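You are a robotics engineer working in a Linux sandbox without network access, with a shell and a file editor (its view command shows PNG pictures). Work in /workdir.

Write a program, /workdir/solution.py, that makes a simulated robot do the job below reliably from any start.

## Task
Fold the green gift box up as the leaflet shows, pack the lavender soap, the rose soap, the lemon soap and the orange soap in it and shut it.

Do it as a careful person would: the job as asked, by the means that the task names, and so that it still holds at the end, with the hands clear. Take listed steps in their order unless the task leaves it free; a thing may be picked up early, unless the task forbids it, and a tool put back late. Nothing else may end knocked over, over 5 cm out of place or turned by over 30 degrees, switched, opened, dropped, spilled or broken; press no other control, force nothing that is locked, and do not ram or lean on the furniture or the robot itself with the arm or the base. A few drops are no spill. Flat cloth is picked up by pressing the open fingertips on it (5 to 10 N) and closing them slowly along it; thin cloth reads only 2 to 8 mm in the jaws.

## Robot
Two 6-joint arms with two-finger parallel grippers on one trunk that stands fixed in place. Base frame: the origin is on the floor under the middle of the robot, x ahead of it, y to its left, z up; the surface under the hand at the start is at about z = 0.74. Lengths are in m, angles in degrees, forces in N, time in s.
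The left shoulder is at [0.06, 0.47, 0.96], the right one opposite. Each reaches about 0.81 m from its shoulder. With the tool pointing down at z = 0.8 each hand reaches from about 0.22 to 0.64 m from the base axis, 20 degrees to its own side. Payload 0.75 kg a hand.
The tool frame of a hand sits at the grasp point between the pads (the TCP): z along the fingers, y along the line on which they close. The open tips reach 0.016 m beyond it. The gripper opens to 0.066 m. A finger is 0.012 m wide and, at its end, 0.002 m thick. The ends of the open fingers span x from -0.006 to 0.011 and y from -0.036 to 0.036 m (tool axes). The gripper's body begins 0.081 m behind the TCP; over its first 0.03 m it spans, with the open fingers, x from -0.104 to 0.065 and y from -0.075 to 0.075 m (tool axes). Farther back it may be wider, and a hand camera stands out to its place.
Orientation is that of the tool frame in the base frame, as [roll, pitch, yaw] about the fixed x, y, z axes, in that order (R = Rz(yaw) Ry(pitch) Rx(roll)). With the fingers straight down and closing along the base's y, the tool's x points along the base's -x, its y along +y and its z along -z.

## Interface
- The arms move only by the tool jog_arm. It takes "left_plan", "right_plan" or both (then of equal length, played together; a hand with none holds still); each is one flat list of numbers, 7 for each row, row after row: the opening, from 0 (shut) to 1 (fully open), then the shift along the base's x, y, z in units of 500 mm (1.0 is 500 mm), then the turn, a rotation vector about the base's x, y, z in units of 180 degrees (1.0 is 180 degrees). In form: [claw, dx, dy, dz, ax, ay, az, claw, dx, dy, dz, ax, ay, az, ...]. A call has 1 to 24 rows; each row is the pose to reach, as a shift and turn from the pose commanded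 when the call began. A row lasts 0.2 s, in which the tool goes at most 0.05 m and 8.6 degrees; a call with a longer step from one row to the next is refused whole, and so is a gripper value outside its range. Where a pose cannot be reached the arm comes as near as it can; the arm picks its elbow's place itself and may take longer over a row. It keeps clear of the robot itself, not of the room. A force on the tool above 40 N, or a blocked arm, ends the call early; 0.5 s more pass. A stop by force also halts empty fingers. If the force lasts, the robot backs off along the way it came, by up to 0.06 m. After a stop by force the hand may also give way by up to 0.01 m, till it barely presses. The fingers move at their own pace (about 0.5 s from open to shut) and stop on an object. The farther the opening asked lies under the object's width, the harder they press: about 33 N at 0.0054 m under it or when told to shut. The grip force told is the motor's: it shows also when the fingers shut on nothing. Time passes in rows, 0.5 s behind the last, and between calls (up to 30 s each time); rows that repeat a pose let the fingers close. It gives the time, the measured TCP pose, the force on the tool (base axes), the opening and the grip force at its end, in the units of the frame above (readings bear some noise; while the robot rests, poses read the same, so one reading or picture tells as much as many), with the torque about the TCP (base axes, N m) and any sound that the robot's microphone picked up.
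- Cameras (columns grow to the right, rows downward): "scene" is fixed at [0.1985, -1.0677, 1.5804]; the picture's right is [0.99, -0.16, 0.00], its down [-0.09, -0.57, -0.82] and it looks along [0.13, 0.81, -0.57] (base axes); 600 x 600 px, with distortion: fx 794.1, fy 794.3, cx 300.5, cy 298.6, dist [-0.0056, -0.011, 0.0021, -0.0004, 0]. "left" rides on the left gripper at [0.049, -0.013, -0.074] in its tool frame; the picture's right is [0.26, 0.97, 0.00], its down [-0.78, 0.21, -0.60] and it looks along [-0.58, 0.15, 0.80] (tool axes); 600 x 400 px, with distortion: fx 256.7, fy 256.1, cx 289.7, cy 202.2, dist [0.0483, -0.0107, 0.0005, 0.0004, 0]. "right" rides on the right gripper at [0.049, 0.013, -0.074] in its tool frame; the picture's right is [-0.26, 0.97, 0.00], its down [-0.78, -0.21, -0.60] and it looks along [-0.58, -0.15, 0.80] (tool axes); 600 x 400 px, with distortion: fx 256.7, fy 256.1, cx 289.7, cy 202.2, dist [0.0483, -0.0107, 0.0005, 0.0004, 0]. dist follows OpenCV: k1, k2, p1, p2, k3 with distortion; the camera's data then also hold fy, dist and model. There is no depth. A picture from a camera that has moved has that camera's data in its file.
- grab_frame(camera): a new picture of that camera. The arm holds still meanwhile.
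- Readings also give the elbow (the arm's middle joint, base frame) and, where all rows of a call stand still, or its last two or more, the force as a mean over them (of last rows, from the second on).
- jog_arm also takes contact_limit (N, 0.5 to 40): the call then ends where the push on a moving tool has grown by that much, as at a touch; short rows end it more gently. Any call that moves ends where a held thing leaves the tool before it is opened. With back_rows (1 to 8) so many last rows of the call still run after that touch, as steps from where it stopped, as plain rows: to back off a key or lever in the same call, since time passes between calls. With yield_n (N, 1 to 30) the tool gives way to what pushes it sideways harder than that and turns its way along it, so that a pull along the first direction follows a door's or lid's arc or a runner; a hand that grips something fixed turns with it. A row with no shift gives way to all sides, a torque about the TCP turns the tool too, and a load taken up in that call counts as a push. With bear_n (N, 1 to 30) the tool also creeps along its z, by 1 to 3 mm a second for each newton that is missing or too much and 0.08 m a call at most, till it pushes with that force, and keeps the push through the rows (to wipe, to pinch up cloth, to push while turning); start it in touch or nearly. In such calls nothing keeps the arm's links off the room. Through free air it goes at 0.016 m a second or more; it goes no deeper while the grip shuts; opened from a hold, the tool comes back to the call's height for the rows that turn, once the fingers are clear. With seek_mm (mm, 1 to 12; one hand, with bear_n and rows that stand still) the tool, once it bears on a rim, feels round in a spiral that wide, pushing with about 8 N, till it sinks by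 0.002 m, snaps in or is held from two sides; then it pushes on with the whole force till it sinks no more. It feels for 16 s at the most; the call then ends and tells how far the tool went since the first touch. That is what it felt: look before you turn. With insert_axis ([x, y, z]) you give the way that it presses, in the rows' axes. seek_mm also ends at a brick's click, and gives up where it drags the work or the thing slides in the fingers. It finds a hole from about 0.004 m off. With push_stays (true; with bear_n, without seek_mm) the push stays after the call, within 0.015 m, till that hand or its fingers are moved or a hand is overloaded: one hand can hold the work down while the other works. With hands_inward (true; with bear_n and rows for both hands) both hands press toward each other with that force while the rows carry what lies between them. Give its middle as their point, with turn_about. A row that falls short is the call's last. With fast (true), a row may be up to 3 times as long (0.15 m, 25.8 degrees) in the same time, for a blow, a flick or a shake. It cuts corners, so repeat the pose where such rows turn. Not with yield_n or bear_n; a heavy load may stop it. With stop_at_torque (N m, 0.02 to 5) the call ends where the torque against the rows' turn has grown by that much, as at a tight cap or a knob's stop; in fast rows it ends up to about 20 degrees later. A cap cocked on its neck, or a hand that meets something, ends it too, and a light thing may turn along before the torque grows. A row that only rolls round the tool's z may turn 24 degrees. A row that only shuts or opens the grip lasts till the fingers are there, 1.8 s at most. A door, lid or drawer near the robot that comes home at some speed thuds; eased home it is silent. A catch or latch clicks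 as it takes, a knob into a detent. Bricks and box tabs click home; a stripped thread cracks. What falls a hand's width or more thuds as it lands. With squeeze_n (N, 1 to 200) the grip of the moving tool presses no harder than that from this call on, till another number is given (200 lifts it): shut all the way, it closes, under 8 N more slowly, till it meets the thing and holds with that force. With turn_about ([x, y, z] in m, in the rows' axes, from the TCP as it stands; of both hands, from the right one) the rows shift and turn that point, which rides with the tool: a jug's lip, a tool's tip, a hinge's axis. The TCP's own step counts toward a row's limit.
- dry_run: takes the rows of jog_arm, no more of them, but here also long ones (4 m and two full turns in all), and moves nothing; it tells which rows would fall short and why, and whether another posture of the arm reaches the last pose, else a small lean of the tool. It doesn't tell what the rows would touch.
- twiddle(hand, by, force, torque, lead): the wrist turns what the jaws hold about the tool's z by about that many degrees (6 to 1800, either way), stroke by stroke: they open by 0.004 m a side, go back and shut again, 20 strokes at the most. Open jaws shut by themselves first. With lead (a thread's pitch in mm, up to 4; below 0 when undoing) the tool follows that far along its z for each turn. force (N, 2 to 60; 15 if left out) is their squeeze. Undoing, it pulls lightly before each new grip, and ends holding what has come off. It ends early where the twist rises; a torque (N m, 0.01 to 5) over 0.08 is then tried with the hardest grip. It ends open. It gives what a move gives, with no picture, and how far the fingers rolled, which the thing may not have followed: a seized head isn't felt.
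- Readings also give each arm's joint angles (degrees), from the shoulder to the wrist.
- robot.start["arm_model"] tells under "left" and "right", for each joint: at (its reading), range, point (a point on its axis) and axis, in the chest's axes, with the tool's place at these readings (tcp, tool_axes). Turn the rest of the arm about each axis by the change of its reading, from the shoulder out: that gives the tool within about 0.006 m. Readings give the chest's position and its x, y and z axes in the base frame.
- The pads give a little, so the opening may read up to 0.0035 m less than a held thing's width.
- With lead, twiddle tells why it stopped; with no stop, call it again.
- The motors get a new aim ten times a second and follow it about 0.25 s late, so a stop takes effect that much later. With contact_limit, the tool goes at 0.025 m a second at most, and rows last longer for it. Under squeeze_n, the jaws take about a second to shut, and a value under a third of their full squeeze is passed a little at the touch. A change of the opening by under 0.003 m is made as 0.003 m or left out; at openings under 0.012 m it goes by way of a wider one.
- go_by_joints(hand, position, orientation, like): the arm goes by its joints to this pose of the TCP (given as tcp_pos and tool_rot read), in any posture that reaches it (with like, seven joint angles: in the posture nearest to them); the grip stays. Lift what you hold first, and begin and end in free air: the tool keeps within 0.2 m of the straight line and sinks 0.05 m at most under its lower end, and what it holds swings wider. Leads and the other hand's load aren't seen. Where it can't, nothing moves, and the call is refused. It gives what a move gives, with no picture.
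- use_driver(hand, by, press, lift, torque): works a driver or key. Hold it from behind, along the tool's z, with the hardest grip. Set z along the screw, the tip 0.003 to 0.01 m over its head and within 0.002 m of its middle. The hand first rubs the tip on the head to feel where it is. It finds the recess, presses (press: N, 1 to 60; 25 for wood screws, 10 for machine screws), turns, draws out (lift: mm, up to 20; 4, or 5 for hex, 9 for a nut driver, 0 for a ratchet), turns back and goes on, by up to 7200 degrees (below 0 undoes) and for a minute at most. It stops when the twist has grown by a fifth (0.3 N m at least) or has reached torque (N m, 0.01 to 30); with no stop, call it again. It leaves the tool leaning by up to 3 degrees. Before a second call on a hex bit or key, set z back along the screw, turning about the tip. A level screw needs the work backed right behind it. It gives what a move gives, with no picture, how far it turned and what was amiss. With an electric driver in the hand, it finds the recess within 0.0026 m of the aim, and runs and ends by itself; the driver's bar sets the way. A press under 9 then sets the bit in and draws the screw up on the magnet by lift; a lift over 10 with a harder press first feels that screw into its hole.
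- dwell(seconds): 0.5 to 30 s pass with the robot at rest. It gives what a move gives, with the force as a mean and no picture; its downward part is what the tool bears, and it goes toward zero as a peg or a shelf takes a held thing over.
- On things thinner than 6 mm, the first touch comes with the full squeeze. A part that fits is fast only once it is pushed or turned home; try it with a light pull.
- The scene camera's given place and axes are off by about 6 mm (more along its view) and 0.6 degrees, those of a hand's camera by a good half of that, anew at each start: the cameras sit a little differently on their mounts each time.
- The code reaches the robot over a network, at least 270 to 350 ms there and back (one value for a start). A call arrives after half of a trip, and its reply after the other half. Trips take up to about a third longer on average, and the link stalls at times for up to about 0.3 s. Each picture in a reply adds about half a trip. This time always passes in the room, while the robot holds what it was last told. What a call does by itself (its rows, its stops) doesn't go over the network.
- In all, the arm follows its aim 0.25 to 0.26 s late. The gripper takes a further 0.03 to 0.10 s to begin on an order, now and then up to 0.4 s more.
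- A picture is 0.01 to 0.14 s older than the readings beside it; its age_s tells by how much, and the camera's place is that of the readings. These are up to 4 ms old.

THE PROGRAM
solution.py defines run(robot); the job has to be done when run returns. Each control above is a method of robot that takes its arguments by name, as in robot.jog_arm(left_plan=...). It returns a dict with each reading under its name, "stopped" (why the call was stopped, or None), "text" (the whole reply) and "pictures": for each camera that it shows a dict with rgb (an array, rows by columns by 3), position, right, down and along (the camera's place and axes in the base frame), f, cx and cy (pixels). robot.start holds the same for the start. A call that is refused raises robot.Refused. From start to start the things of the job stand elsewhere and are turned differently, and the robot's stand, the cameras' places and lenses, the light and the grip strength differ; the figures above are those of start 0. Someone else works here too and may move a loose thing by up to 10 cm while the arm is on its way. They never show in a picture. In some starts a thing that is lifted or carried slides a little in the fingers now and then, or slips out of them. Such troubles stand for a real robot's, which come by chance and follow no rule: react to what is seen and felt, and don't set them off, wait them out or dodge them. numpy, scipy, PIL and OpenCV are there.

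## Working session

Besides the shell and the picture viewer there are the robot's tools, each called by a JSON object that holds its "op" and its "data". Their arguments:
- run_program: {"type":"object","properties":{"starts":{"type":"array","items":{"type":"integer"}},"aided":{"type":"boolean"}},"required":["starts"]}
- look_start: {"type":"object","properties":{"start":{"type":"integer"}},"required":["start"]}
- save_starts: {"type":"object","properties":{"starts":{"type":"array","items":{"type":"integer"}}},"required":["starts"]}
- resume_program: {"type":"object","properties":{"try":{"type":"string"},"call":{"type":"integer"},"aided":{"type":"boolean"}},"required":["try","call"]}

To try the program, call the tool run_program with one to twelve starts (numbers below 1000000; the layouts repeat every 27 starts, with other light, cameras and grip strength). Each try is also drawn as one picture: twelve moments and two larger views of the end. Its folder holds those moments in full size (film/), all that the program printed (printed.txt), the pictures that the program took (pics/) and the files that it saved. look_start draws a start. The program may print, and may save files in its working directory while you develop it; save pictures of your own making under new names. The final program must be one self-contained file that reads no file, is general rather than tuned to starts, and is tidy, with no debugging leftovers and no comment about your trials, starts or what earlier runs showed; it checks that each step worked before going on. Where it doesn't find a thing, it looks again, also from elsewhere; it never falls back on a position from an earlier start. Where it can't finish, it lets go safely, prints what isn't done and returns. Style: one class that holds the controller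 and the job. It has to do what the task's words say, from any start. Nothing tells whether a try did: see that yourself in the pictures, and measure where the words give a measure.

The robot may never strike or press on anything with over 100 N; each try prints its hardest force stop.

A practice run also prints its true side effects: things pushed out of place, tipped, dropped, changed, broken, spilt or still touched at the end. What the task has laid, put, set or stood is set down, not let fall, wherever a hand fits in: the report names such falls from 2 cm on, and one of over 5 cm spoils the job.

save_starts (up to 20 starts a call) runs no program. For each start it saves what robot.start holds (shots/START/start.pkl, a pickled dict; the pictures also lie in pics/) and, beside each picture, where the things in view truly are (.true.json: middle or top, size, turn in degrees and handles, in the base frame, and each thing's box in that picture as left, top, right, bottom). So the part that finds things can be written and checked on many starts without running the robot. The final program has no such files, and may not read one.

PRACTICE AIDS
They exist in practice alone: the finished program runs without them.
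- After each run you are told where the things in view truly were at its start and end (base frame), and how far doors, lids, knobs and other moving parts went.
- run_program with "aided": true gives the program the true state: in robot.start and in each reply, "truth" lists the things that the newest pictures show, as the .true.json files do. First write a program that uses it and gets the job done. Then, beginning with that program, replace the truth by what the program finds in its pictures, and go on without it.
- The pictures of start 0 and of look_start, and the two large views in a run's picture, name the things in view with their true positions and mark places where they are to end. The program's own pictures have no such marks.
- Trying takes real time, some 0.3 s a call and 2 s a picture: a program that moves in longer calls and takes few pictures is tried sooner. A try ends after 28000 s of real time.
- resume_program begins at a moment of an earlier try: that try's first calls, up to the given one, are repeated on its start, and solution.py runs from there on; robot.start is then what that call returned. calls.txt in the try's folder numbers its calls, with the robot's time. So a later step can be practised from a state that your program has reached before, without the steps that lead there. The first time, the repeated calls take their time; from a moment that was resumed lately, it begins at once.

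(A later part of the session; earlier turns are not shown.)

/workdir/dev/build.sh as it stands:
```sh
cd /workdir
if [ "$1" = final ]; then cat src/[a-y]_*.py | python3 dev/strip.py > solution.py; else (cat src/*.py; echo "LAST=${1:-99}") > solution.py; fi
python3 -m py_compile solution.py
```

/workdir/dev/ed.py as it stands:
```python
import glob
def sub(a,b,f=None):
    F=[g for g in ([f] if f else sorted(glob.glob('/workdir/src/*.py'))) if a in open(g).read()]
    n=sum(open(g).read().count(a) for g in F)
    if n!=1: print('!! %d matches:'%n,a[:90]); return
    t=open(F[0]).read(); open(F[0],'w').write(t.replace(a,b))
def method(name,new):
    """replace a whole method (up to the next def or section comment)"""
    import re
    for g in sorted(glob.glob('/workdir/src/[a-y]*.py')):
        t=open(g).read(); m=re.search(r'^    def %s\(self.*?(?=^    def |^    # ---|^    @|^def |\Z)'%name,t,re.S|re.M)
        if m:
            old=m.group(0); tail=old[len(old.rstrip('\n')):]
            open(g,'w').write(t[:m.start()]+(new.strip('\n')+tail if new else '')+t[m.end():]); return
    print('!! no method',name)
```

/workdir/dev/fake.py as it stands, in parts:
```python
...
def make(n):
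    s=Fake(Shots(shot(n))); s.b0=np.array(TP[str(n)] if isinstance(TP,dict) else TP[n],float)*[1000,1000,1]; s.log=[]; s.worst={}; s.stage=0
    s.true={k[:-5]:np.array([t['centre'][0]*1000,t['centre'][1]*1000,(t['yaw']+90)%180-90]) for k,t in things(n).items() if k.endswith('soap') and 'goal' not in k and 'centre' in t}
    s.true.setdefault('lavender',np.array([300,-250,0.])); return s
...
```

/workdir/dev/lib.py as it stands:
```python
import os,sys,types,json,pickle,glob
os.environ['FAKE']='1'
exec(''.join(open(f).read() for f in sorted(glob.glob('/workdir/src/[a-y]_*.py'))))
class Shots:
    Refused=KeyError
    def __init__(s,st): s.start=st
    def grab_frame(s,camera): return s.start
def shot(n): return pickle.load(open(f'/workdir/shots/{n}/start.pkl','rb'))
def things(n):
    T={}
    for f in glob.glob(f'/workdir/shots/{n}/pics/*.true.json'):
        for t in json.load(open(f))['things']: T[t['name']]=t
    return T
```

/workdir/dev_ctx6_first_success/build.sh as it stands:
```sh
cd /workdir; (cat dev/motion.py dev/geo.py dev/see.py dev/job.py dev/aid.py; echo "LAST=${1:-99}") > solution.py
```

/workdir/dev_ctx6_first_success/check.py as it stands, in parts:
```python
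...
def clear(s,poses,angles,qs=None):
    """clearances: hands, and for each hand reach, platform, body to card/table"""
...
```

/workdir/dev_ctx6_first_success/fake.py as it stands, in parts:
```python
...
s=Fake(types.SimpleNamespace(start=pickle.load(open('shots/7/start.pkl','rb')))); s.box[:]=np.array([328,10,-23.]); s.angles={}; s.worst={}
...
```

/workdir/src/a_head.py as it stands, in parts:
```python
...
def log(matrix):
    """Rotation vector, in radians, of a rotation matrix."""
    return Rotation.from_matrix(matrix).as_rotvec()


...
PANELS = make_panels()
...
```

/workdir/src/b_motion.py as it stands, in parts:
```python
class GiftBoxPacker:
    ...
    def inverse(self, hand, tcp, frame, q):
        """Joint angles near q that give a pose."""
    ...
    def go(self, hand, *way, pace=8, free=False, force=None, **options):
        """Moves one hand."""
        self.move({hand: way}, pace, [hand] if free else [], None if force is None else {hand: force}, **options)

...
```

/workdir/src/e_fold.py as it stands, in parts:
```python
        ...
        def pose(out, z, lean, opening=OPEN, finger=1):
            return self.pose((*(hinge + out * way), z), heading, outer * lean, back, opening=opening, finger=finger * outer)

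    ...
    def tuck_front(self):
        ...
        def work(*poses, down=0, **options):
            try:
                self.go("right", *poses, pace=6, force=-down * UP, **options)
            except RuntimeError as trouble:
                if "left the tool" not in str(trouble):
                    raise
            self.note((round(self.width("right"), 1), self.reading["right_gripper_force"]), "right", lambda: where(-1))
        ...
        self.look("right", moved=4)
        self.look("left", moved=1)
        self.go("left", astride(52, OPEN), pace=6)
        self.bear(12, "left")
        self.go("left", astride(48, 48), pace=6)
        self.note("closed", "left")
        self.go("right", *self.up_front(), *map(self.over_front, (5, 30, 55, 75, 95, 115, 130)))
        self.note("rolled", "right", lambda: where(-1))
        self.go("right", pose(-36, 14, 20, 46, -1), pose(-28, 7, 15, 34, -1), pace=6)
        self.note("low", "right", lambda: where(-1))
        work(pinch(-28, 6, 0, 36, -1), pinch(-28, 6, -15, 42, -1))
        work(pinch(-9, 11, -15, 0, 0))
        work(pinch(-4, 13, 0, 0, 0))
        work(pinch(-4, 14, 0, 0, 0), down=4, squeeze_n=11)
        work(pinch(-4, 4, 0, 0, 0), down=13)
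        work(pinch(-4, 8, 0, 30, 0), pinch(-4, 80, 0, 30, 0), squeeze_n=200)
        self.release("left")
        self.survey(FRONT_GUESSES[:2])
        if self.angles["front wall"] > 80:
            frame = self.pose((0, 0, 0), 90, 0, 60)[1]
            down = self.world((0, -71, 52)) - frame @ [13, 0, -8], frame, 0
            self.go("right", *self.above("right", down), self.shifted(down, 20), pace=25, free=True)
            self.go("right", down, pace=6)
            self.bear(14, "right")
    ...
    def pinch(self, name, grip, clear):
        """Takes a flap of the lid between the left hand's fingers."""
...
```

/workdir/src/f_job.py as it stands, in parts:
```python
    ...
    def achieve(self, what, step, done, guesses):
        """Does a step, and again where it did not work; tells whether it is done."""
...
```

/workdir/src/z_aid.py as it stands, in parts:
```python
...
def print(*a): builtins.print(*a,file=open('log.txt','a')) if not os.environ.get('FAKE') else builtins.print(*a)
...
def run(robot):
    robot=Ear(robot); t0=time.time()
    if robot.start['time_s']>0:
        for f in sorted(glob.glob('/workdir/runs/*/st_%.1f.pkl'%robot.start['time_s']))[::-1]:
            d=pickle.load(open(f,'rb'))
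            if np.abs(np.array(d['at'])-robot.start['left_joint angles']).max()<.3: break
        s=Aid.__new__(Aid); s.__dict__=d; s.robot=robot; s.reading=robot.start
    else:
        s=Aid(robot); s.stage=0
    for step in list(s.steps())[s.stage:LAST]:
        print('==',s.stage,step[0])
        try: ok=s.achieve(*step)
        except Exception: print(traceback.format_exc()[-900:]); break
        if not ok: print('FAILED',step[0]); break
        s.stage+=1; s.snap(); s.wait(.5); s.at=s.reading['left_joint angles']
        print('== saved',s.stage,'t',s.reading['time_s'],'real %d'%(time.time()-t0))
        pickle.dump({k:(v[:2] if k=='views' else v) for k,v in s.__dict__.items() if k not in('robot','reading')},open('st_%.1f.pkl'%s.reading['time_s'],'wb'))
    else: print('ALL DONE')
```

```bash
cd /workdir; for n in 19 5 26; do echo "### $n"; awk '/== 5 fold/{p=1} /Trying/{if(p)exit} p' runs/055_start$n/log.txt | grep -vE '^   (\(|[0-9]+ R)[0-9]*(,| )' | cut -c1-150; done; cut -c1-120 runs/055_start24/log.txt | head -30
```

```text
### 19
== 5 fold the front wall up
LOOK 27 r 387,4,8 err -8,4,1 mis .02 ls=85/85 lfe=85/86 lbe=88/88 rs=84/83 rfe=86/86 rbe=89/89 
   preload R 67,0 lag 2,2,1 d 8,-4,0 lbe=88 ls=85 
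   (-10,40,20) R -2,38 lag 1,-8,-3 d 8,-2,0 fw=91 rfe=92 lfe=93 
   creased R -40,62 lag 1,0,3 d 9,-2,-1 iw=20 rfe=100 wt=54 lfe=104 
LOOK 28 lr 390,5,8 err -7,3,1 mis .02/.03/.11/.11 fw=52/52 wt=32/30 iw=6/8 ls=84/83 lfe=84/86 lbe=88/88 rs=84/82 rfe=84/86 rbe=90/89 
== saved 6 t 741.9 real 672
== 6 fold the inner wall down
LOOK 29 r 389,5,8 err -8,3,1 mis .04 fw=52/52 wt=32/30 iw=6/8 ls=84/83 lfe=84/86 lbe=88/88 rs=84/83 rfe=84/86 rbe=89/89 
LOOK 30 l 389,6,8 err -8,4,1 mis .01 fw=53/52 wt=31/30 iw=5/8 ls=83/83 lfe=84/86 lbe=88/88 rs=84/83 rfe=84/86 rbe=89/89 
   closed L -15,29,31 lag -1,1,-3 d 14,-5,0 lbe=82 ls=92 rbe=86 iw=8 fw=52 rfe=86 wt=30 lfe=89 
   rolled R -42,32 lag 3,4,6 d 15,-5,0 rs=87 iw=51 fw=90 rfe=94 wt=71 
   low R -32,10 lag 0,4,3 d 15,-5,0 iw=77 
   (41.4,1.2) R -32,8 lag -1,4,1 d 15,-5,-1 lbe=84 iw=74 rfe=91 
   (15.2,23.9) R -11,11 lag 4,-5,1 d 17,-2,1 lbe=87 iw=119 wt=61 
   (8.3,23.9) R -10,13 lag 0,2,-1 d 15,-3,0  
   (8.5,13.4) R -9,13 lag 0,0,-2 d 15,-4,0  
   (9.0,11.1) R -9,4 lag -1,0,0 d 15,-4,0  
   (29.7,0.1) R -18,80 lag 1,-1,-1 d 15,-3,0 iw=69 fw=53 rfe=86 wt=41 
LOOK 31 lr 397,7,9 err -7,3,1 mis .03/.02 fw=53/53 wt=58/41 iw=30/69 ls=86/85 lfe=86/86 lbe=88/88 rs=84/86 rfe=85/86 rbe=87/86 
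LOOK 32 r 395,8,9 err -9,3,1 mis .04 fw=53/53 wt=59/41 iw=30/69 ls=86/85 lfe=86/86 lbe=88/88 rs=84/83 rfe=85/86 rbe=87/86 
LOOK 33 l 396,8,9 err -8,3,1 mis .04 fw=53/53 wt=59/41 iw=30/69 ls=85/85 lfe=85/86 lbe=88/88 rs=84/83 rfe=85/86 rbe=85/86 
   closed L -15,29,30 lag 0,1,-4 d 14,-5,0 lbe=82 rs=84 
### 5
== 5 fold the front wall up
LOOK 22 r 390,9,5 err -3,2,0 mis .02 ls=82/82 lfe=84/85 lbe=88/88 rs=81/80 rfe=87/86 rbe=89/89 
   preload R 68,2 lag 2,2,2 d 3,-1,0 ls=82 lbe=88 
   (-10,40,20) R -2,38 lag 3,-8,-2 d 3,-1,0 fw=92 lfe=104 rfe=102 
   creased R -39,63 lag 1,-2,4 d 3,0,0 lfe=108 wt=53 iw=18 rfe=108 
LOOK 23 lr 389,9,5 err -5,1,0 mis .02/.07/.12/.13 fw=53/53 wt=31/31 iw=7/7 ls=82/81 lfe=84/85 lbe=88/88 rs=81/80 rfe=86/87 rbe=89/89 
== saved 6 t 606.5 real 553
== 6 fold the inner wall down
LOOK 24 r 390,10,5 err -4,1,0 mis .04 fw=53/53 wt=31/31 iw=6/7 ls=82/81 lfe=84/85 lbe=88/88 rs=82/80 rfe=86/87 rbe=88/89 
LOOK 25 l 389,11,6 err -4,2,1 mis .01 fw=53/53 wt=32/31 iw=7/7 ls=82/81 lfe=84/85 lbe=88/88 rs=81/80 rfe=85/87 rbe=90/89 
   closed L -2,28,30 lag 2,3,-4 d 4,-3,-1 ls=92 lbe=86 fw=52 lfe=89 wt=31 rs=92 rbe=84 iw=7 rfe=89 
   rolled R -40,31 lag 4,3,6 d 5,-3,-1 fw=90 wt=70 iw=53 
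   low R -31,10 lag 2,2,3 d 5,-3,-1 wt=73 iw=76 
   (40.9,1.6) R -30,7 lag 0,3,0 d 5,-3,-1 lbe=88 iw=73 
   (14.6,28.4) R -11,12 lag 3,-5,2 d 7,1,0 lbe=92 wt=56 rbe=92 iw=123 
   (8.1,28.2) R -11,15 lag 0,3,1 d 5,1,-1 wt=58 iw=121 tilt 1
   (8.5,12.3) R -10,13 lag -1,1,-2 d 5,0,-1 rbe=89 
   (9.0,10.8) R -9,5 lag -1,1,0 d 5,0,-1 wt=61 iw=119 
   (29.9,0.1) R -19,83 lag 0,0,2 d 5,1,-1 fw=53 wt=41 iw=69 
LOOK 26 lr 390,12,5 err -5,0,1 mis .03/.02 fw=54/53 wt=57/41 iw=29/69 ls=84/82 lfe=87/85 lbe=89/89 rs=81/92 rfe=89/87 rbe=89/90 
LOOK 27 r 390,14,5 err -6,2,0 mis .04 fw=54/53 wt=57/41 iw=29/69 ls=84/82 lfe=87/85 lbe=89/89 rs=81/80 rfe=89/87 rbe=89/89 
LOOK 28 l 390,14,5 err -5,2,0 mis .05 fw=54/53 wt=57/41 iw=29/69 ls=83/82 lfe=87/85 lbe=89/89 rs=81/80 rfe=89/87 rbe=90/89 
   closed L -4,29,30 lag 1,3,-4 d 5,-3,0 lbe=84 rbe=84 
### 26
== 5 fold the front wall up
LOOK 29 r 390,12,9 err -5,-1,0 mis .02 ls=84/86 lfe=85/86 lbe=89/90 rs=81/80 rfe=86/86 rbe=89/90 
   preload R 66,2 lag 5,4,3 d 6,2,1 lbe=90 ls=86 
   (-10,40,20) R -2,37 lag 3,-8,-3 d 6,2,1 rfe=91 fw=90 lfe=90 
   creased R -39,63 lag 3,-2,4 d 6,3,1 rfe=98 ls=84 iw=36 wt=40 lfe=107 
LOOK 30 lr 390,16,9 err -6,-1,0 mis .02/.06/.11/.17 fw=52/52 wt=32/22 iw=8/19 ls=84/84 lfe=85/86 lbe=89/90 rs=81/80 rfe=85/86 rbe=89/89 
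== saved 6 t 713.6 real 654
== 6 fold the inner wall down
LOOK 31 r 390,17,9 err -6,0,0 mis .04 fw=52/52 wt=31/22 iw=8/19 ls=84/84 lfe=85/86 lbe=89/90 rs=82/80 rfe=85/86 rbe=89/89 
LOOK 32 l 390,16,9 err -6,0,0 mis .03 fw=52/52 wt=32/22 iw=8/19 ls=86/84 lfe=84/86 lbe=89/90 rs=81/80 rfe=84/86 rbe=88/89 
   closed L -14,24,32 lag -1,0,-3 d 13,-1,0 lbe=84 rbe=88 rfe=86 ls=92 rs=83 iw=19 wt=22 fw=51 lfe=89 
   rolled R -41,31 lag 2,3,6 d 13,-1,1 rfe=94 rs=87 iw=55 wt=67 fw=90 
   low R -30,10 lag 1,2,3 d 13,-1,1 iw=84 
   (41.8,1.8) R -31,8 lag -1,3,1 d 13,-1,1 rfe=91 iw=81 wt=63 
   (13.7,23.2) R -9,12 lag 4,-6,2 d 16,1,2 lbe=89 iw=119 wt=60 tilt 2
   (8.1,22.8) R -8,12 lag 1,0,-2 d 15,0,1  tilt 1
   (8.5,12.4) R -6,9 lag -2,-2,-6 d 14,-1,0 lbe=86 
   (8.9,11.2) R -6,3 lag 0,-2,-2 d 14,-1,0  
   (30.0,0.0) R -18,81 lag 0,-1,0 d 14,-1,1 rfe=86 iw=70 wt=36 fw=52 
LOOK 33 lr 399,16,10 err -6,-1,0 mis .03/.02 fw=53/52 wt=57/36 iw=29/70 ls=86/86 lfe=81/86 lbe=88/88 rs=81/86 rfe=84/86 rbe=89/88 
LOOK 34 r 399,17,9 err -6,0,-1 mis .04 fw=53/52 wt=58/36 iw=30/70 ls=86/86 lfe=81/86 lbe=88/88 rs=81/80 rfe=84/86 rbe=88/89 
LOOK 35 l 399,17,9 err -5,0,-1 mis .02 fw=56/52 wt=65/36 iw=37/70 ls=88/86 lfe=80/86 lbe=88/88 rs=78/80 rfe=84/86 rbe=87/89 
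   closed L -16,24,32 lag -1,1,-3 d 15,0,0 lbe=83 rs=82 
== 0 find the box and the soaps
LOOK 1 lrlrlrlrlrlrs 365,116,0 err 4,1,0 mis .01  
LOOK 2 lr 365,116,0 err 4,0,0 mis .02  
   soaps lav 318,-154,-79(5,0,0) ros 370,-279,30(4,1,0) lem 476,-175,2(5,0,0) ora 494,-356,-77(4,-2,0)
== saved 1 t 49.7 real 57
== 1 fold the right side up
   soap ros 371,-279,30(5,1,0)
   ('soap',39.3) R 7,-397,4 lag -2,-2,-2 d -4,0,0  
Trying to fold the right side up: stopped in row 1 (right hand): the held thing left the tool; the commanded pose is now
RECOVER t 63.2 877:fold_side|706:bring|807:clear_room|791:put_down
LOOK 3 lr 365,116,0 err 5,0,0 mis .03/.03/.02  
   soaps lav 318,-154,-80(5,0,-1) ros unseen true 300,-346,749,-178,0 lem 476,-175,2(5,0,0) ora 495,-356,-77(5,-2,0)
   soap lem 476,-175,1(5,0,-1)
   ('soap',39.3) R 114,-291,4 lag 0,0,-2 d -5,0,0  
Trying to fold the right side up: stopped in row 4 (right hand): the force on the tool passed its limit at 40 N (the rea
RECOVER t 94.1 877:fold_side|706:bring|807:clear_room|791:put_down
LOOK 4 lr 365,116,0 err 4,0,0 mis .02/.02/.02  
   soaps lav 317,-154,-80(4,0,-1) ros unseen true 300,-346,749,-178,0 lem 477,-176,0(5,-1,-2) ora 494,-356,-77(4,-2,0)
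   soap lem 478,-174,2(6,1,0)
   ('soap',39.3) R 116,-291,4 lag 0,-1,-2 d -4,0,0  
Trying to fold the right side up: stopped in row 7 (right hand): the held thing left the tool; the commanded pose is now
RECOVER t 132.7 877:fold_side|706:bring|807:clear_room|788:put_down
LOOK 5 lr 365,116,0 err 4,0,0 mis .02/.02/.02  
   soaps lav 317,-154,-79(4,0,0) ros unseen true 300,-347,749,-178,0 lem 413,-238,-25(5,0,0) ora 494,-356,-77(4,-2,0)
   soap lem 413,-238,-25(5,0,0)
   ('soap',39.3) R 51,-354,5 lag -1,0,-1 d -4,0,0  
Trying to fold the right side up: stopped in row 4 (right hand): the force on the tool passed its limit at 47 N (the rea
RECOVER t 163.4 877:fold_side|706:bring|807:clear_room|791:put_down
LOOK 6 lr 365,116,0 err 4,0,0 mis .02/.02/.02  
   soaps lav 317,-154,-79(4,0,0) ros unseen true 305,-344,749,-178,0 lem 415,-236,-24(5,0,1) ora 494,-356,-77(4,-2,0)
```

```bash
cd /workdir; cat > dev/rs.sh <<'E'
# rs.sh RUN STAGE: resume call numbers
cd /workdir; for d in runs/$1*; do t=$(grep "== saved $2 " $d/log.txt | awk '{print $5}'); [ -n "$t" ] && echo $d $(grep " $(printf %.1f $t) s dwell" $d/calls.txt); done
E
sh dev/rs.sh 055 6; grep -A14 "closed" runs/046_start7/log.txt | cut -c1-150 | head -30
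python3 - <<'E'
exec(open('dev/ed.py').read())
t=open('src/e_fold.py').read()
a=t.index('        self.go("right", pose(-36, 14, 20, 46, -1)'); b=t.index('        work(pinch(-4, 8, 0, 30, 0), pinch(-4, 80')
t=t[:a]+'''        for out, z, lean, gap in ((-37, 22, 5, 43), (-33, 18, -8, 37), (-27, 14, -10, 29), (-21, 12, -10, 22), (-15, 11, -8, 15)):
            work(pinch(out, z, lean, gap, -1))
        work(pinch(-4, 13, -3, 0, 0))
        work(pinch(-4, 14, 4, 0, 0), down=4)
        for lean in (-3, -9, -15):
            work(pinch(-4 + min(lean + 5, 0) / 3, 13, lean, 0, 0), down=12)
        work(pinch(-4, 13, -4, 0, 0), down=12)
'''+t[b:]
open('src/e_fold.py','w').write(t)
sub('''        try: ok=s.achieve(*step)''','''        try: ok=s.achieve(*step) if TRIES>1 else (step[1](),step[2]())[1]''')
sub("echo \"LAST=${1:-99}\"","echo \"LAST=${1:-99}; TRIES=${2:-4}\"",'dev/build.sh')
E
python3 dev/fake.py 6 | head -2;  sh dev/build.sh 7 1
```

```text
runs/055_start13 269 663.0 s dwell
runs/055_start19 329 741.9 s dwell
runs/055_start26 328 713.6 s dwell
runs/055_start5 275 606.5 s dwell
== fold the inner wall down
    {'hh': (20, 'work', 974), 'rbody': (1, 'work', 974)}
```

{"op": "resume_program", "data": {"try": "runs/055_start13", "call": 269, "aided": true}}

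```text
start 13: the program ran to its end; ended at 718 s after 25 calls; force stops 0; side effects: none; picture: runs/056_start13/film.png
truly, at the start (base frame, m): green gift box middle [0.327, 0.121, 0.741], turned 9.0 degrees; lavender soap middle [0.442, -0.195, 0.749], turned -93.0 degrees; green gift box inside top [0.326, 0.123, 0.743], turned 9.0 degrees; rose soap middle [0.434, -0.124, 0.749], turned 5.0 degrees; lemon soap middle [0.342, -0.164, 0.749], turned 74.0 degrees; orange soap middle [0.606, -0.077, 0.749], turned 145.0 degrees; green gift box right side middle [0.436, 0.138, 0.741], turned to 0.0 degrees (shut 90.0, open 0.0); green gift box right back ear middle [0.42, 0.237, 0.741], turned to 0.0 degrees (shut 90.0, open 0.0); green gift box back wall middle [0.311, 0.22, 0.741], turned to -0.0 degrees (shut 90.0, open 0.0); green gift box right front ear middle [0.452, 0.037, 0.741], turned to -0.0 degrees (shut 90.0, open 0.0); green gift box front wall middle [0.342, 0.021, 0.741], turned to -0.0 degrees (shut 90.0, open 0.0); green gift box wall top middle [0.346, -0.006, 0.741], turned to -0.0 degrees (shut 90.0, open 0.0); green gift box left side middle [0.217, 0.104, 0.741], turned to 0.0 degrees (shut 90.0, open 0.0); green gift box inner wall middle [0.351, -0.032, 0.741], turned to 0.0 degrees (shut 90.0, open 0.0); green gift box left back ear middle [0.202, 0.203, 0.741], turned to 0.0 degrees (shut 90.0, open 0.0); green gift box right lid wing middle [0.395, 0.333, 0.741], turned to 0.0 degrees (shut 90.0, open 0.0)
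truly, at the end (base frame, m): green gift box middle [0.397, 0.028, 0.742], turned 10.0 degrees; lavender soap middle [0.302, -0.342, 0.749], turned -179.0 degrees; green gift box inside top [0.397, 0.03, 0.743], turned 10.0 degrees; rose soap middle [0.46, -0.337, 0.749], turned 2.0 degrees; lemon soap middle [0.381, -0.34, 0.749], turned 1.0 degrees; orange soap middle [0.54, -0.331, 0.749], turned -179.0 degrees; green gift box inner wall middle [0.411, -0.053, 0.793], turned to 67.0 degrees (shut 90.0, open 0.0); green gift box wall top middle [0.415, -0.076, 0.783], turned to 43.3 degrees (shut 90.0, open 0.0); green gift box left front ear middle [0.352, -0.056, 0.767], turned to 85.1 degrees (shut 90.0, open 0.0); green gift box front wall middle [0.413, -0.062, 0.761], turned to 52.5 degrees (shut 90.0, open 0.0); green gift box lid middle [0.364, 0.222, 0.742], turned to -0.0 degrees (shut 90.0, open 0.0); green gift box left lid wing middle [0.265, 0.208, 0.742], turned to 0.0 degrees (shut 90.0, open 0.0); green gift box left back ear middle [0.323, 0.097, 0.767], turned to 74.9 degrees (shut 90.0, open 0.0); green gift box lid flap middle [0.348, 0.311, 0.741], turned to 0.0 degrees (shut 90.0, open 0.0); green gift box left side middle [0.311, 0.013, 0.766], turned to 86.9 degrees (shut 90.0, open 0.0); green gift box right front ear middle [0.471, -0.035, 0.77], turned to 86.1 degrees (shut 90.0, open 0.0)
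truly, parts that move: green gift box right side turns from 90 (shut) to 0 (open) degrees: 0 at the start, 0 to 134.8 on the way, 80.7 at the end; green gift box right back ear turns from 90 (shut) to 0 (open) degrees: 0 at the start, -1.4 to 151.9 on the way, 82.2 at the end; green gift box back wall turns from 90 (shut) to 0 (open) degrees: -0 at the start, -0.4 to 12.9 on the way, 0 at the end; green gift box right front ear turns from 90 (shut) to 0 (open) degrees: -0 at the start, -1.4 to 144.7 on the way, 86.1 at the end; green gift box front wall turns from 90 (shut) to 0 (open) degrees: -0 at the start, -0 to 91.7 on the way, 52.5 at the end; green gift box wall top turns from 90 (shut) to 0 (open) degrees: -0 at the start, -0 to 79.3 on the way, 43.3 at the end; green gift box left side turns from 90 (shut) to 0 (open) degrees: 0 at the start, 0 to 144.8 on the way, 86.9 at the end; green gift box inner wall turns from 90 (shut) to 0 (open) degrees: 0 at the start, -1.4 to 119.1 on the way, 67 at the end
```

{"op": "resume_program", "data": {"try": "runs/055_start19", "call": 329, "aided": true}}

```text
start 19: the program ran to its end; ended at 795 s after 25 calls; force stops 2, the hardest at 40 N; side effects: none; picture: runs/057_start19/film.png
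truly, at the start (base frame, m): green gift box middle [0.345, 0.166, 0.741], turned -2.0 degrees; lavender soap middle [0.536, 0.134, 0.749], turned -84.0 degrees; green gift box inside top [0.345, 0.168, 0.743], turned -2.0 degrees; rose soap middle [0.415, -0.177, 0.749], turned -42.0 degrees; lemon soap middle [0.563, -0.061, 0.749], turned -87.0 degrees; orange soap middle [0.537, -0.212, 0.749], turned -148.0 degrees; green gift box left side middle [0.234, 0.17, 0.741], turned to -0.0 degrees (shut 90.0, open 0.0); green gift box back wall middle [0.349, 0.267, 0.741], turned to -0.0 degrees (shut 90.0, open 0.0); green gift box front wall middle [0.341, 0.065, 0.741], turned to -0.0 degrees (shut 90.0, open 0.0); green gift box left back ear middle [0.238, 0.27, 0.741], turned to 0.0 degrees (shut 90.0, open 0.0); green gift box wall top middle [0.34, 0.038, 0.741], turned to -0.0 degrees (shut 90.0, open 0.0); green gift box left front ear middle [0.23, 0.068, 0.741], turned to -0.0 degrees (shut 90.0, open 0.0); green gift box right side middle [0.455, 0.162, 0.741], turned to 0.0 degrees (shut 90.0, open 0.0); green gift box inner wall middle [0.339, 0.011, 0.741], turned to 0.0 degrees (shut 90.0, open 0.0); green gift box right back ear middle [0.459, 0.262, 0.741], turned to 0.0 degrees (shut 90.0, open 0.0); green gift box right front ear middle [0.451, 0.059, 0.741], turned to -0.0 degrees (shut 90.0, open 0.0)
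truly, at the end (base frame, m): green gift box middle [0.405, 0.011, 0.742], turned 9.0 degrees; lavender soap middle [0.54, -0.356, 0.749], turned -180.0 degrees; green gift box inside top [0.405, 0.013, 0.743], turned 9.0 degrees; rose soap middle [0.385, -0.355, 0.749], turned -1.0 degrees; lemon soap middle [0.46, -0.354, 0.749], turned 0.0 degrees; orange soap middle [0.304, -0.351, 0.749], turned 178.0 degrees; green gift box inner wall middle [0.418, -0.07, 0.794], turned to 66.5 degrees (shut 90.0, open 0.0); green gift box wall top middle [0.422, -0.093, 0.783], turned to 42.5 degrees (shut 90.0, open 0.0); green gift box left front ear middle [0.358, -0.073, 0.768], turned to 85.7 degrees (shut 90.0, open 0.0); green gift box front wall middle [0.42, -0.079, 0.761], turned to 52.6 degrees (shut 90.0, open 0.0); green gift box lid middle [0.373, 0.205, 0.742], turned to -0.2 degrees (shut 90.0, open 0.0); green gift box left side middle [0.317, -0.003, 0.766], turned to 85.2 degrees (shut 90.0, open 0.0); green gift box left lid wing middle [0.273, 0.192, 0.742], turned to 0.1 degrees (shut 90.0, open 0.0); green gift box lid flap middle [0.358, 0.295, 0.742], turned to 0.3 degrees (shut 90.0, open 0.0); green gift box left back ear middle [0.332, 0.076, 0.768], turned to 85.0 degrees (shut 90.0, open 0.0); green gift box right front ear middle [0.477, -0.053, 0.769], turned to 85.8 degrees (shut 90.0, open 0.0)
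truly, parts that move: green gift box left side turns from 90 (shut) to 0 (open) degrees: -0 at the start, -0 to 142.1 on the way, 85.2 at the end; green gift box back wall turns from 90 (shut) to 0 (open) degrees: -0 at the start, -0.3 to 13.3 on the way, 0.2 at the end; green gift box front wall turns from 90 (shut) to 0 (open) degrees: -0 at the start, -0 to 91.6 on the way, 52.6 at the end; green gift box left back ear turns from 90 (shut) to 0 (open) degrees: 0 at the start, -16.7 to 147.8 on the way, 85 at the end; green gift box wall top turns from 90 (shut) to 0 (open) degrees: -0 at the start, -0.1 to 76.3 on the way, 42.5 at the end; green gift box left front ear turns from 90 (shut) to 0 (open) degrees: -0 at the start, -16.8 to 143.6 on the way, 85.7 at the end; green gift box right side turns from 90 (shut) to 0 (open) degrees: 0 at the start, 0 to 138.6 on the way, 83 at the end; green gift box inner wall turns from 90 (shut) to 0 (open) degrees: 0 at the start, -0.1 to 118.9 on the way, 66.5 at the end
```

```bash
cd /workdir; ls runs | tail -4; for d in runs/056* runs/057*; do echo $d; cut -c1-150 $d/log.txt; done
```

```text
055_start5
055_start7
056_start13
057_start19
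runs/056_start13
== 6 fold the inner wall down
LOOK 26 r 397,22,7 err 7,-8,-1 mis .04 fw=52/52 wt=31/23 iw=7/16 ls=89/84 lfe=85/84 lbe=87/87 rs=82/81 rfe=86/86 rbe=89/90 
LOOK 27 l 397,23,7 err 8,-8,-1 mis .02 fw=50/52 wt=33/23 iw=8/16 ls=90/84 lfe=85/84 lbe=87/87 rs=81/81 rfe=86/86 rbe=93/90 
   closed L 6,17,32 lag 2,3,-3 d -4,9,1 rbe=85 lbe=82 iw=16 rs=92 ls=92 wt=23 rfe=89 fw=52 lfe=89 
   rolled R -38,30 lag 3,1,5 d -4,9,1 iw=55 wt=69 fw=90 
   (43.4,0.5) R -39,25 lag 2,2,2 d -4,9,1 iw=60 
   (35.8,2.0) R -30,19 lag 0,0,0 d -4,9,1 rbe=87 lbe=84 iw=74 
   (29.2,2.7) R -29,27 lag 4,2,12 d -1,14,2 bw=2 rbe=92 lbe=88 wt=74 tilt 2
   (20.4,3.9) R -24,25 lag 0,0,0 d -1,18,3 rbe=96 lbe=91 iw=82 wt=79 tilt 1
   (15.4,6.6) R -21,29 lag 6,5,17 d 0,19,3 rbe=98 lbe=93 iw=92 wt=77 tilt 2
   (8.0,33.3) R -14,28 lag 4,6,15 d -1,18,2 rbe=94 lbe=91 iw=113 wt=67 tilt 1
   (8.4,33.2) R -13,26 lag 2,4,11 d -2,16,2 bw=-0 rbe=90 lbe=87 iw=119 wt=60 
   (8.2,33.2) R -10,24 lag 2,2,11 d -2,15,2 iw=111 wt=69 
   (9.2,33.1) R -11,24 lag 3,1,11 d -2,15,2 iw=108 wt=72 
   (12.0,33.1) R -14,23 lag 5,0,11 d -1,18,2  
   (8.2,32.6) R -13,24 lag 2,4,10 d -2,17,2 iw=117 wt=62 
   (29.6,0.8) R -22,93 lag 5,3,12 d 1,6,3 bw=13 rbe=86 lbe=82 iw=68 wt=44 fw=74 tilt 15
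LOOK 28 lr 403,17,8 err 6,-13,-1 mis .03/.03 fw=54/52 wt=55/43 iw=28/67 bw=0/13 ls=88/87 lfe=86/85 lbe=76/75 rs=81/90 rfe=90/86 rbe=83/86 
FAILED fold the inner wall down
runs/057_start19
== 6 fold the inner wall down
LOOK 29 r 389,6,8 err -8,3,1 mis .04 fw=52/52 wt=33/30 iw=6/8 ls=84/83 lfe=84/86 lbe=88/88 rs=84/83 rfe=84/86 rbe=89/89 
LOOK 30 l 389,6,8 err -8,4,1 mis .01 fw=53/52 wt=31/30 iw=5/8 ls=82/83 lfe=84/86 lbe=88/88 rs=84/83 rfe=83/86 rbe=89/89 
   closed L -16,30,30 lag -1,2,-4 d 15,-5,0 lbe=80 ls=92 rbe=85 iw=8 fw=52 rfe=86 wt=30 lfe=89 
   rolled R -42,31 lag 3,4,6 d 15,-5,0 rs=87 iw=53 fw=90 rfe=93 wt=71 
   (43.7,0.4) R -41,27 lag 2,3,4 d 15,-5,0 lbe=82 iw=58 
   (35.9,1.5) R -33,20 lag 1,1,1 d 15,-5,0 iw=71 
   (30.4,1.5) R -28,20 lag 0,0,0 d 16,-5,0 iw=79 
   (21.6,2.0) R -21,18 lag 3,0,5 d 16,-2,0 lbe=85 iw=88 wt=76 
   (17.0,1.8) R -18,24 lag 0,0,0 d 16,-1,0 lbe=88 iw=100 rfe=90 wt=69 tilt 1
   (8.3,24.1) R -14,27 lag 3,6,13 d 16,1,0 iw=117 wt=63 tilt 2
   (8.5,23.9) R -11,23 lag 2,3,8 d 16,-2,-1 lbe=85 iw=119 wt=61 
   (8.5,24.6) R -9,22 lag 1,1,8 d 15,-3,-1 lbe=82 iw=114 wt=66 
   (9.7,23.2) R -12,20 lag 2,1,7 d 16,-1,-1  
   (12.9,24.2) R -13,19 lag 3,-1,7 d 17,0,0  
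   (8.5,23.6) R -12,19 lag 2,3,5 d 16,0,0 iw=116 wt=64 
   (30.1,1.2) R -21,91 lag 4,2,10 d 16,-16,1 bw=13 lbe=76 ls=89 iw=73 fw=77 wt=46 tilt 17
LOOK 31 lr 397,14,10 err -7,2,1 mis .02/.02 fw=54/53 wt=56/42 iw=28/66 bw=0/13 ls=86/85 lfe=87/86 lbe=86/85 rs=84/88 rfe=86/86 rbe=87/86 
FAILED fold the inner wall down
```

```bash
cd /workdir; for r in 040 041 042 043 044 045 046; do echo "## $r"; grep -vE "LOOK|^==" runs/${r}_start7/log.txt | tail -13 | cut -c1-140; done 2>/dev/null | tail -75; grep -n "def tuck" -A45 dev_ctx6_first_success/job.py | cut -c1-170 | head -70
```

```text
   (-5, 11.6) R -14,11 lag 1,5,6 H -1,27,31 dbox 2,-3,-1 fw=90 wt=69 iw=108 
   (0, 8.4) R -11,11 lag 1,3,5 H -2,27,30 dbox 3,-3,-1 wt=70 iw=110 
   ('up', 9.4, 8.8) R 1,24 lag -2,1,-4 H 0,30,30 dbox 1,-6,-2 bw=5 rbe=87 tilt 5
   ('down', 9.6, 8.6) R 3,5 lag -2,-2,-5 H 0,32,30 dbox 1,-8,-2 wt=74 bw=0 iw=106 lbe=82 rbe=80 
   ('up', 9.6, 12.2) R 4,22 lag -1,-2,-6 H 0,35,30 dbox 2,-10,-2 bw=7 tilt 7
   ('down', 8.8, 9.7) R 6,3 lag -1,-5,-7 H 0,36,30 dbox 2,-11,-2 wt=79 bw=0 iw=101 lbe=76 rbe=73 
   ('up', 10.0, 5.3) R 8,21 lag 0,-6,-7 H 1,39,29 dbox 3,-12,-2 ls=91 fw=90 bw=7 rs=90 lbe=77 tilt 7
   ('down', 9.2, 3.9) R 8,3 lag 1,-6,-7 H 0,39,29 dbox 4,-13,-1 wt=80 bw=0 rs=92 lbe=72 rbe=69 
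   ('open', 20.2, 0.0) R 8,13 lag 1,-1,1 H 0,38,29 dbox 4,-12,-1 iw=99 
## 042
", line 775, in top
    self.bear(force, "right")
    ~~~~~~~~~^^^^^^^^^^^^^^^^
  File "solution.py", line 525, in bear
    self.move({}, forces={hand: np.array([0, 0, -force]) for hand in hands}, free=False)
    ~~~~~~~~~^^^^^^^^^^^^^^^^^^^^^^^^^^^^^^^^^^^^^^^^^^^^^^^^^^^^^^^^^^^^^^^^^^^^^^^^^^^
  File "solution.py", line 144, in move
    self.play(steps[first:first + 24], options)
    ~~~~~~~~~^^^^^^^^^^^^^^^^^^^^^^^^^^^^^^^^^^
  File "solution.py", line 193, in play
    raise Stopped(why or "a row fell short")
<run_path>.Stopped: stopped in row 2 (right hand): the force on the tool passed its limit at 46 N (the readings are from after the stop); th

## 043
  File "solution.py", line 693, in seat_tabs
    go(pose(-6 if k else -9, 11, -15 - 3 * k, 0, 0))
    ~~^^^^^^^^^^^^^^^^^^^^^^^^^^^^^^^^^^^^^^^^^^^^^^
  File "solution.py", line 687, in go
    self.move({"right": list(poses)}, pace=6, free=False, **options)
    ~~~~~~~~~^^^^^^^^^^^^^^^^^^^^^^^^^^^^^^^^^^^^^^^^^^^^^^^^^^^^^^^
  File "solution.py", line 126, in move
    plans.update({hand: self.trace(hand, way, pace) for hand, way in ways.items()})
                        ~~~~~~~~~~^^^^^^^^^^^^^^^^^
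  File "solution.py", line 118, in trace
    raise RuntimeError(f"the {hand} hand does not reach {to.round()}")
RuntimeError: the right hand does not reach [412. -49. 766.]

## 044
   ('leant', 41.4, 2.2) R -32,8 lag 0,4,2 H -1,28,31 dbox 3,-4,-1 iw=53 lbe=85 
   ('over', 14.0, 27.3) R -14,13 lag 3,-2,4 H -2,25,30 dbox 6,0,0 wt=69 iw=111 lbe=89 rbe=95 
   ('upright', 8.4, 27.0) R -12,15 lag 1,5,3 H -1,26,30 dbox 4,-1,-1 rbe=93 
   ('up', 16.2, 2.7) R -15,28 lag -4,4,-2 H -1,27,30 dbox 4,-2,-1 wt=70 bw=3 iw=104 lbe=90 tilt 3
   ('shut', 11.2, 8.1) R -14,32 lag -3,5,2 H -2,28,30 dbox 4,-4,-1 lbe=89 tilt 3
   ('down', 12.4, 6.7) R -13,11 lag -1,3,-1 H -1,28,31 dbox 4,-4,-1 bw=0 lbe=85 rbe=89 
   ('up', 16.0, 1.8) R -14,30 lag 0,3,0 H -2,31,30 dbox 5,-7,-1 fw=89 bw=3 iw=98 lbe=82 rbe=86 tilt 3
   ('shut', 12.6, 4.9) R -11,35 lag 1,2,5 H -2,31,30 dbox 5,-7,-1 wt=70 iw=102 tilt 3
   ('down', 13.6, 8.5) R -10,12 lag 2,0,-1 H -2,32,30 dbox 5,-8,0 wt=71 bw=0 lbe=78 rbe=82 
   ('up', 15.2, 4.3) R -13,30 lag 0,2,-1 H -2,33,30 dbox 5,-8,0 bw=3 iw=97 lbe=79 rbe=84 tilt 3
   ('shut', 12.4, 5.7) R -10,29 lag 1,0,-1 H -2,33,30 dbox 6,-8,0 iw=101 tilt 3
   ('down', 14.0, 7.8) R -9,11 lag 1,-1,-1 H -2,34,30 dbox 6,-9,0 bw=0 lbe=75 rbe=81 
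   ('open', 20.0, 0.5) R -15,13 lag 1,2,1 H -2,34,30 dbox 6,-9,0 iw=95 
## 045
   ('leant', 41.4, 2.2) R -32,8 lag 0,4,2 H -1,28,31 dbox 3,-4,-1 iw=53 lbe=85 
   ('over', 13.8, 27.3) R -13,13 lag 3,-2,4 H -2,25,30 dbox 6,0,0 wt=69 iw=111 lbe=89 rbe=95 
   ('upright', 8.4, 27.0) R -12,15 lag 1,5,3 H -1,26,30 dbox 4,-1,-1 rbe=93 
   ('light', 8.6, 10.5) R -12,14 lag -1,4,0 H -1,27,30 dbox 3,-2,-1 rbe=91 
   (8, 8.8, 11.1) R -12,13 lag -1,4,2 H -1,27,30 dbox 3,-2,-1 wt=75 iw=106 
   (12, 9.0, 9.8) R -12,4 lag -3,4,-4 H 0,27,30 dbox 3,-2,-1 wt=77 iw=103 
   (14, 9.0, 9.7) R -12,4 lag -2,4,-1 H 0,26,31 dbox 3,-2,-1 wt=78 iw=102 
   (14, 9.0, 9.1) R -12,4 lag -2,4,2 H 0,26,31 dbox 3,-2,-1  
   ('open', 29.8, 0.0) R -17,12 lag 4,0,2 H -1,25,31 dbox 4,-1,-1 iw=101 
## 046
   (29.8, 0.1) R -18,82 lag 2,-1,2 H -1,25,31 dbox 4,-1,-1 iw=99 rbe=93 
   pressed R 0,-42,48 lag 3,0,0 dbox 3,-4,0 wt=95 iw=85 
   preload L 229,3 lag 3,-2,3 H -5,-9,3 dbox 1,-5,0 wt=94 
   2 L 229,7 lag 2,-1,-1 H -6,-9,3 dbox 1,-5,-1  
   5 L 223,20 lag -1,-4,0 H -5,-8,3 dbox 1,-5,0  
   9 L 220,36 lag -2,-4,0 H -5,-8,3 dbox 1,-5,0  
   14 L 213,53 lag 0,-1,-1 H -5,-8,3 dbox 1,-5,0  
   20 L 195,70 lag 0,-1,-2 H -5,-8,3 dbox 1,-5,0  
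   35 L 167,117 lag 2,0,-1 H -5,-8,3 dbox 1,-6,0  
   55 L 116,167 lag -1,-1,-1 H -6,-8,3 dbox 1,-6,0  
   80 L 35,201 lag -1,0,-1 H -6,-8,3 dbox 1,-6,0  
   106 L -54,192 lag -1,2,-3 H -5,-8,4 dbox 1,-6,0  
   back L 183,196 lag -1,-1,-2 H -6,-8,3 dbox 1,-6,0  
```

```bash
cd /workdir; cat > dev/x.py <<'E'
import sys; sys.argv=['','none']; exec(open('dev/fake.py').read())
s=make(7); ang={k:90 for k in PANELS if 'lid' not in k and k!='back wall'}; R=[]
for box,ur,br in itertools.product(((395,12,8),(385,35,8),(380,45,0)),(35,50),(0,10)):
    s.box[:]=box; P={'right':s.pose((ur,-72.5,13),0,0,br,opening=9)}
    try: q={'right':s.inverse('right',*P['right'][:2],s.chain['right']['zero'])}
    except RuntimeError: continue
    for ul,hd,side,back in itertools.product((-65,),(-90,-75),(0,10,20),(10,20)):
        P['left']=s.pose((ul,-71.5,53),hd,side,back)
        try: q['left']=s.inverse('left',*P['left'][:2],s.chain['left']['zero'])
        except RuntimeError: continue
        c=clear(s,P,ang,q); w=P['left'][0]-200*P['left'][1][:,2]
        R.append((round(min(c['hh'],c['lreach'],c['rreach'])),box,ur,br,ul,hd,side,back,{k:round(c[k]) for k in('hh','lreach','rreach','lplat')},round(w[0])))
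for r in sorted(R,key=lambda r:-r[0])[:14]: print(*r)
E
python3 dev/x.py
```

```text
9 (380, 45, 0) 50 0 -65 -75 0 20 {'hh': 9, 'lreach': 109, 'rreach': 21, 'lplat': 60} 297
5 (385, 35, 8) 50 0 -65 -75 0 20 {'hh': 5, 'lreach': 87, 'rreach': 13, 'lplat': 72} 303
4 (395, 12, 8) 50 0 -65 -90 0 10 {'hh': 4, 'lreach': 23, 'rreach': 23, 'lplat': 91} 336
4 (395, 12, 8) 50 0 -65 -75 0 10 {'hh': 4, 'lreach': 25, 'rreach': 23, 'lplat': 89} 327
4 (385, 35, 8) 50 0 -65 -90 0 10 {'hh': 4, 'lreach': 48, 'rreach': 13, 'lplat': 82} 326
4 (385, 35, 8) 50 0 -65 -90 0 20 {'hh': 4, 'lreach': 83, 'rreach': 13, 'lplat': 78} 321
4 (380, 45, 0) 50 0 -65 -90 0 10 {'hh': 4, 'lreach': 70, 'rreach': 21, 'lplat': 71} 315
4 (380, 45, 0) 50 0 -65 -90 0 20 {'hh': 4, 'lreach': 102, 'rreach': 21, 'lplat': 68} 315
4 (380, 45, 0) 50 0 -65 -75 0 10 {'hh': 4, 'lreach': 73, 'rreach': 21, 'lplat': 65} 306
3 (395, 12, 8) 35 0 -65 -75 0 20 {'hh': 3, 'lreach': 62, 'rreach': 35, 'lplat': 82} 313
3 (395, 12, 8) 50 0 -65 -90 0 20 {'hh': 3, 'lreach': 58, 'rreach': 23, 'lplat': 88} 331
3 (385, 35, 8) 35 0 -65 -75 0 20 {'hh': 3, 'lreach': 87, 'rreach': 24, 'lplat': 72} 303
3 (385, 35, 8) 50 0 -65 -75 0 10 {'hh': 3, 'lreach': 50, 'rreach': 13, 'lplat': 79} 317
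2 (395, 12, 8) 35 10 -65 -90 0 10 {'hh': 2, 'lreach': 23, 'rreach': 63, 'lplat': 91} 336
```

```bash
cd /workdir; sed -i 's/(-90,-75),(0,10,20),(10,20)/(-90,-75),(-15,-22,-30),(10,20)/; s/,(35,50),/,(30,45),/' dev/x.py; python3 dev/x.py
```

```text
36 (395, 12, 8) 30 0 -65 -75 -30 20 {'hh': 36, 'lreach': 63, 'rreach': 39, 'lplat': 37} 219
34 (395, 12, 8) 30 0 -65 -90 -30 10 {'hh': 34, 'lreach': 54, 'rreach': 39, 'lplat': 41} 230
34 (395, 12, 8) 45 10 -65 -75 -30 20 {'hh': 34, 'lreach': 63, 'rreach': 56, 'lplat': 37} 219
34 (385, 35, 8) 45 10 -65 -75 -30 20 {'hh': 34, 'lreach': 88, 'rreach': 44, 'lplat': 27} 209
34 (380, 45, 0) 30 0 -65 -90 -30 10 {'hh': 34, 'lreach': 114, 'rreach': 34, 'lplat': 18} 208
34 (380, 45, 0) 30 0 -65 -75 -30 10 {'hh': 35, 'lreach': 88, 'rreach': 34, 'lplat': 14} 203
34 (380, 45, 0) 30 0 -65 -75 -30 20 {'hh': 36, 'lreach': 125, 'rreach': 34, 'lplat': 13} 198
34 (380, 45, 0) 45 10 -65 -75 -30 20 {'hh': 34, 'lreach': 125, 'rreach': 47, 'lplat': 13} 198
33 (385, 35, 8) 45 10 -65 -75 -30 10 {'hh': 33, 'lreach': 51, 'rreach': 44, 'lplat': 30} 219
33 (380, 45, 0) 45 10 -65 -75 -30 10 {'hh': 33, 'lreach': 88, 'rreach': 47, 'lplat': 14} 203
32 (395, 12, 8) 30 0 -65 -90 -30 20 {'hh': 32, 'lreach': 89, 'rreach': 39, 'lplat': 42} 230
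32 (395, 12, 8) 45 10 -65 -90 -30 10 {'hh': 32, 'lreach': 54, 'rreach': 56, 'lplat': 41} 230
32 (385, 35, 8) 45 10 -65 -90 -30 10 {'hh': 32, 'lreach': 78, 'rreach': 44, 'lplat': 31} 220
32 (380, 45, 0) 30 0 -65 -90 -30 20 {'hh': 32, 'lreach': 147, 'rreach': 34, 'lplat': 19} 213
```

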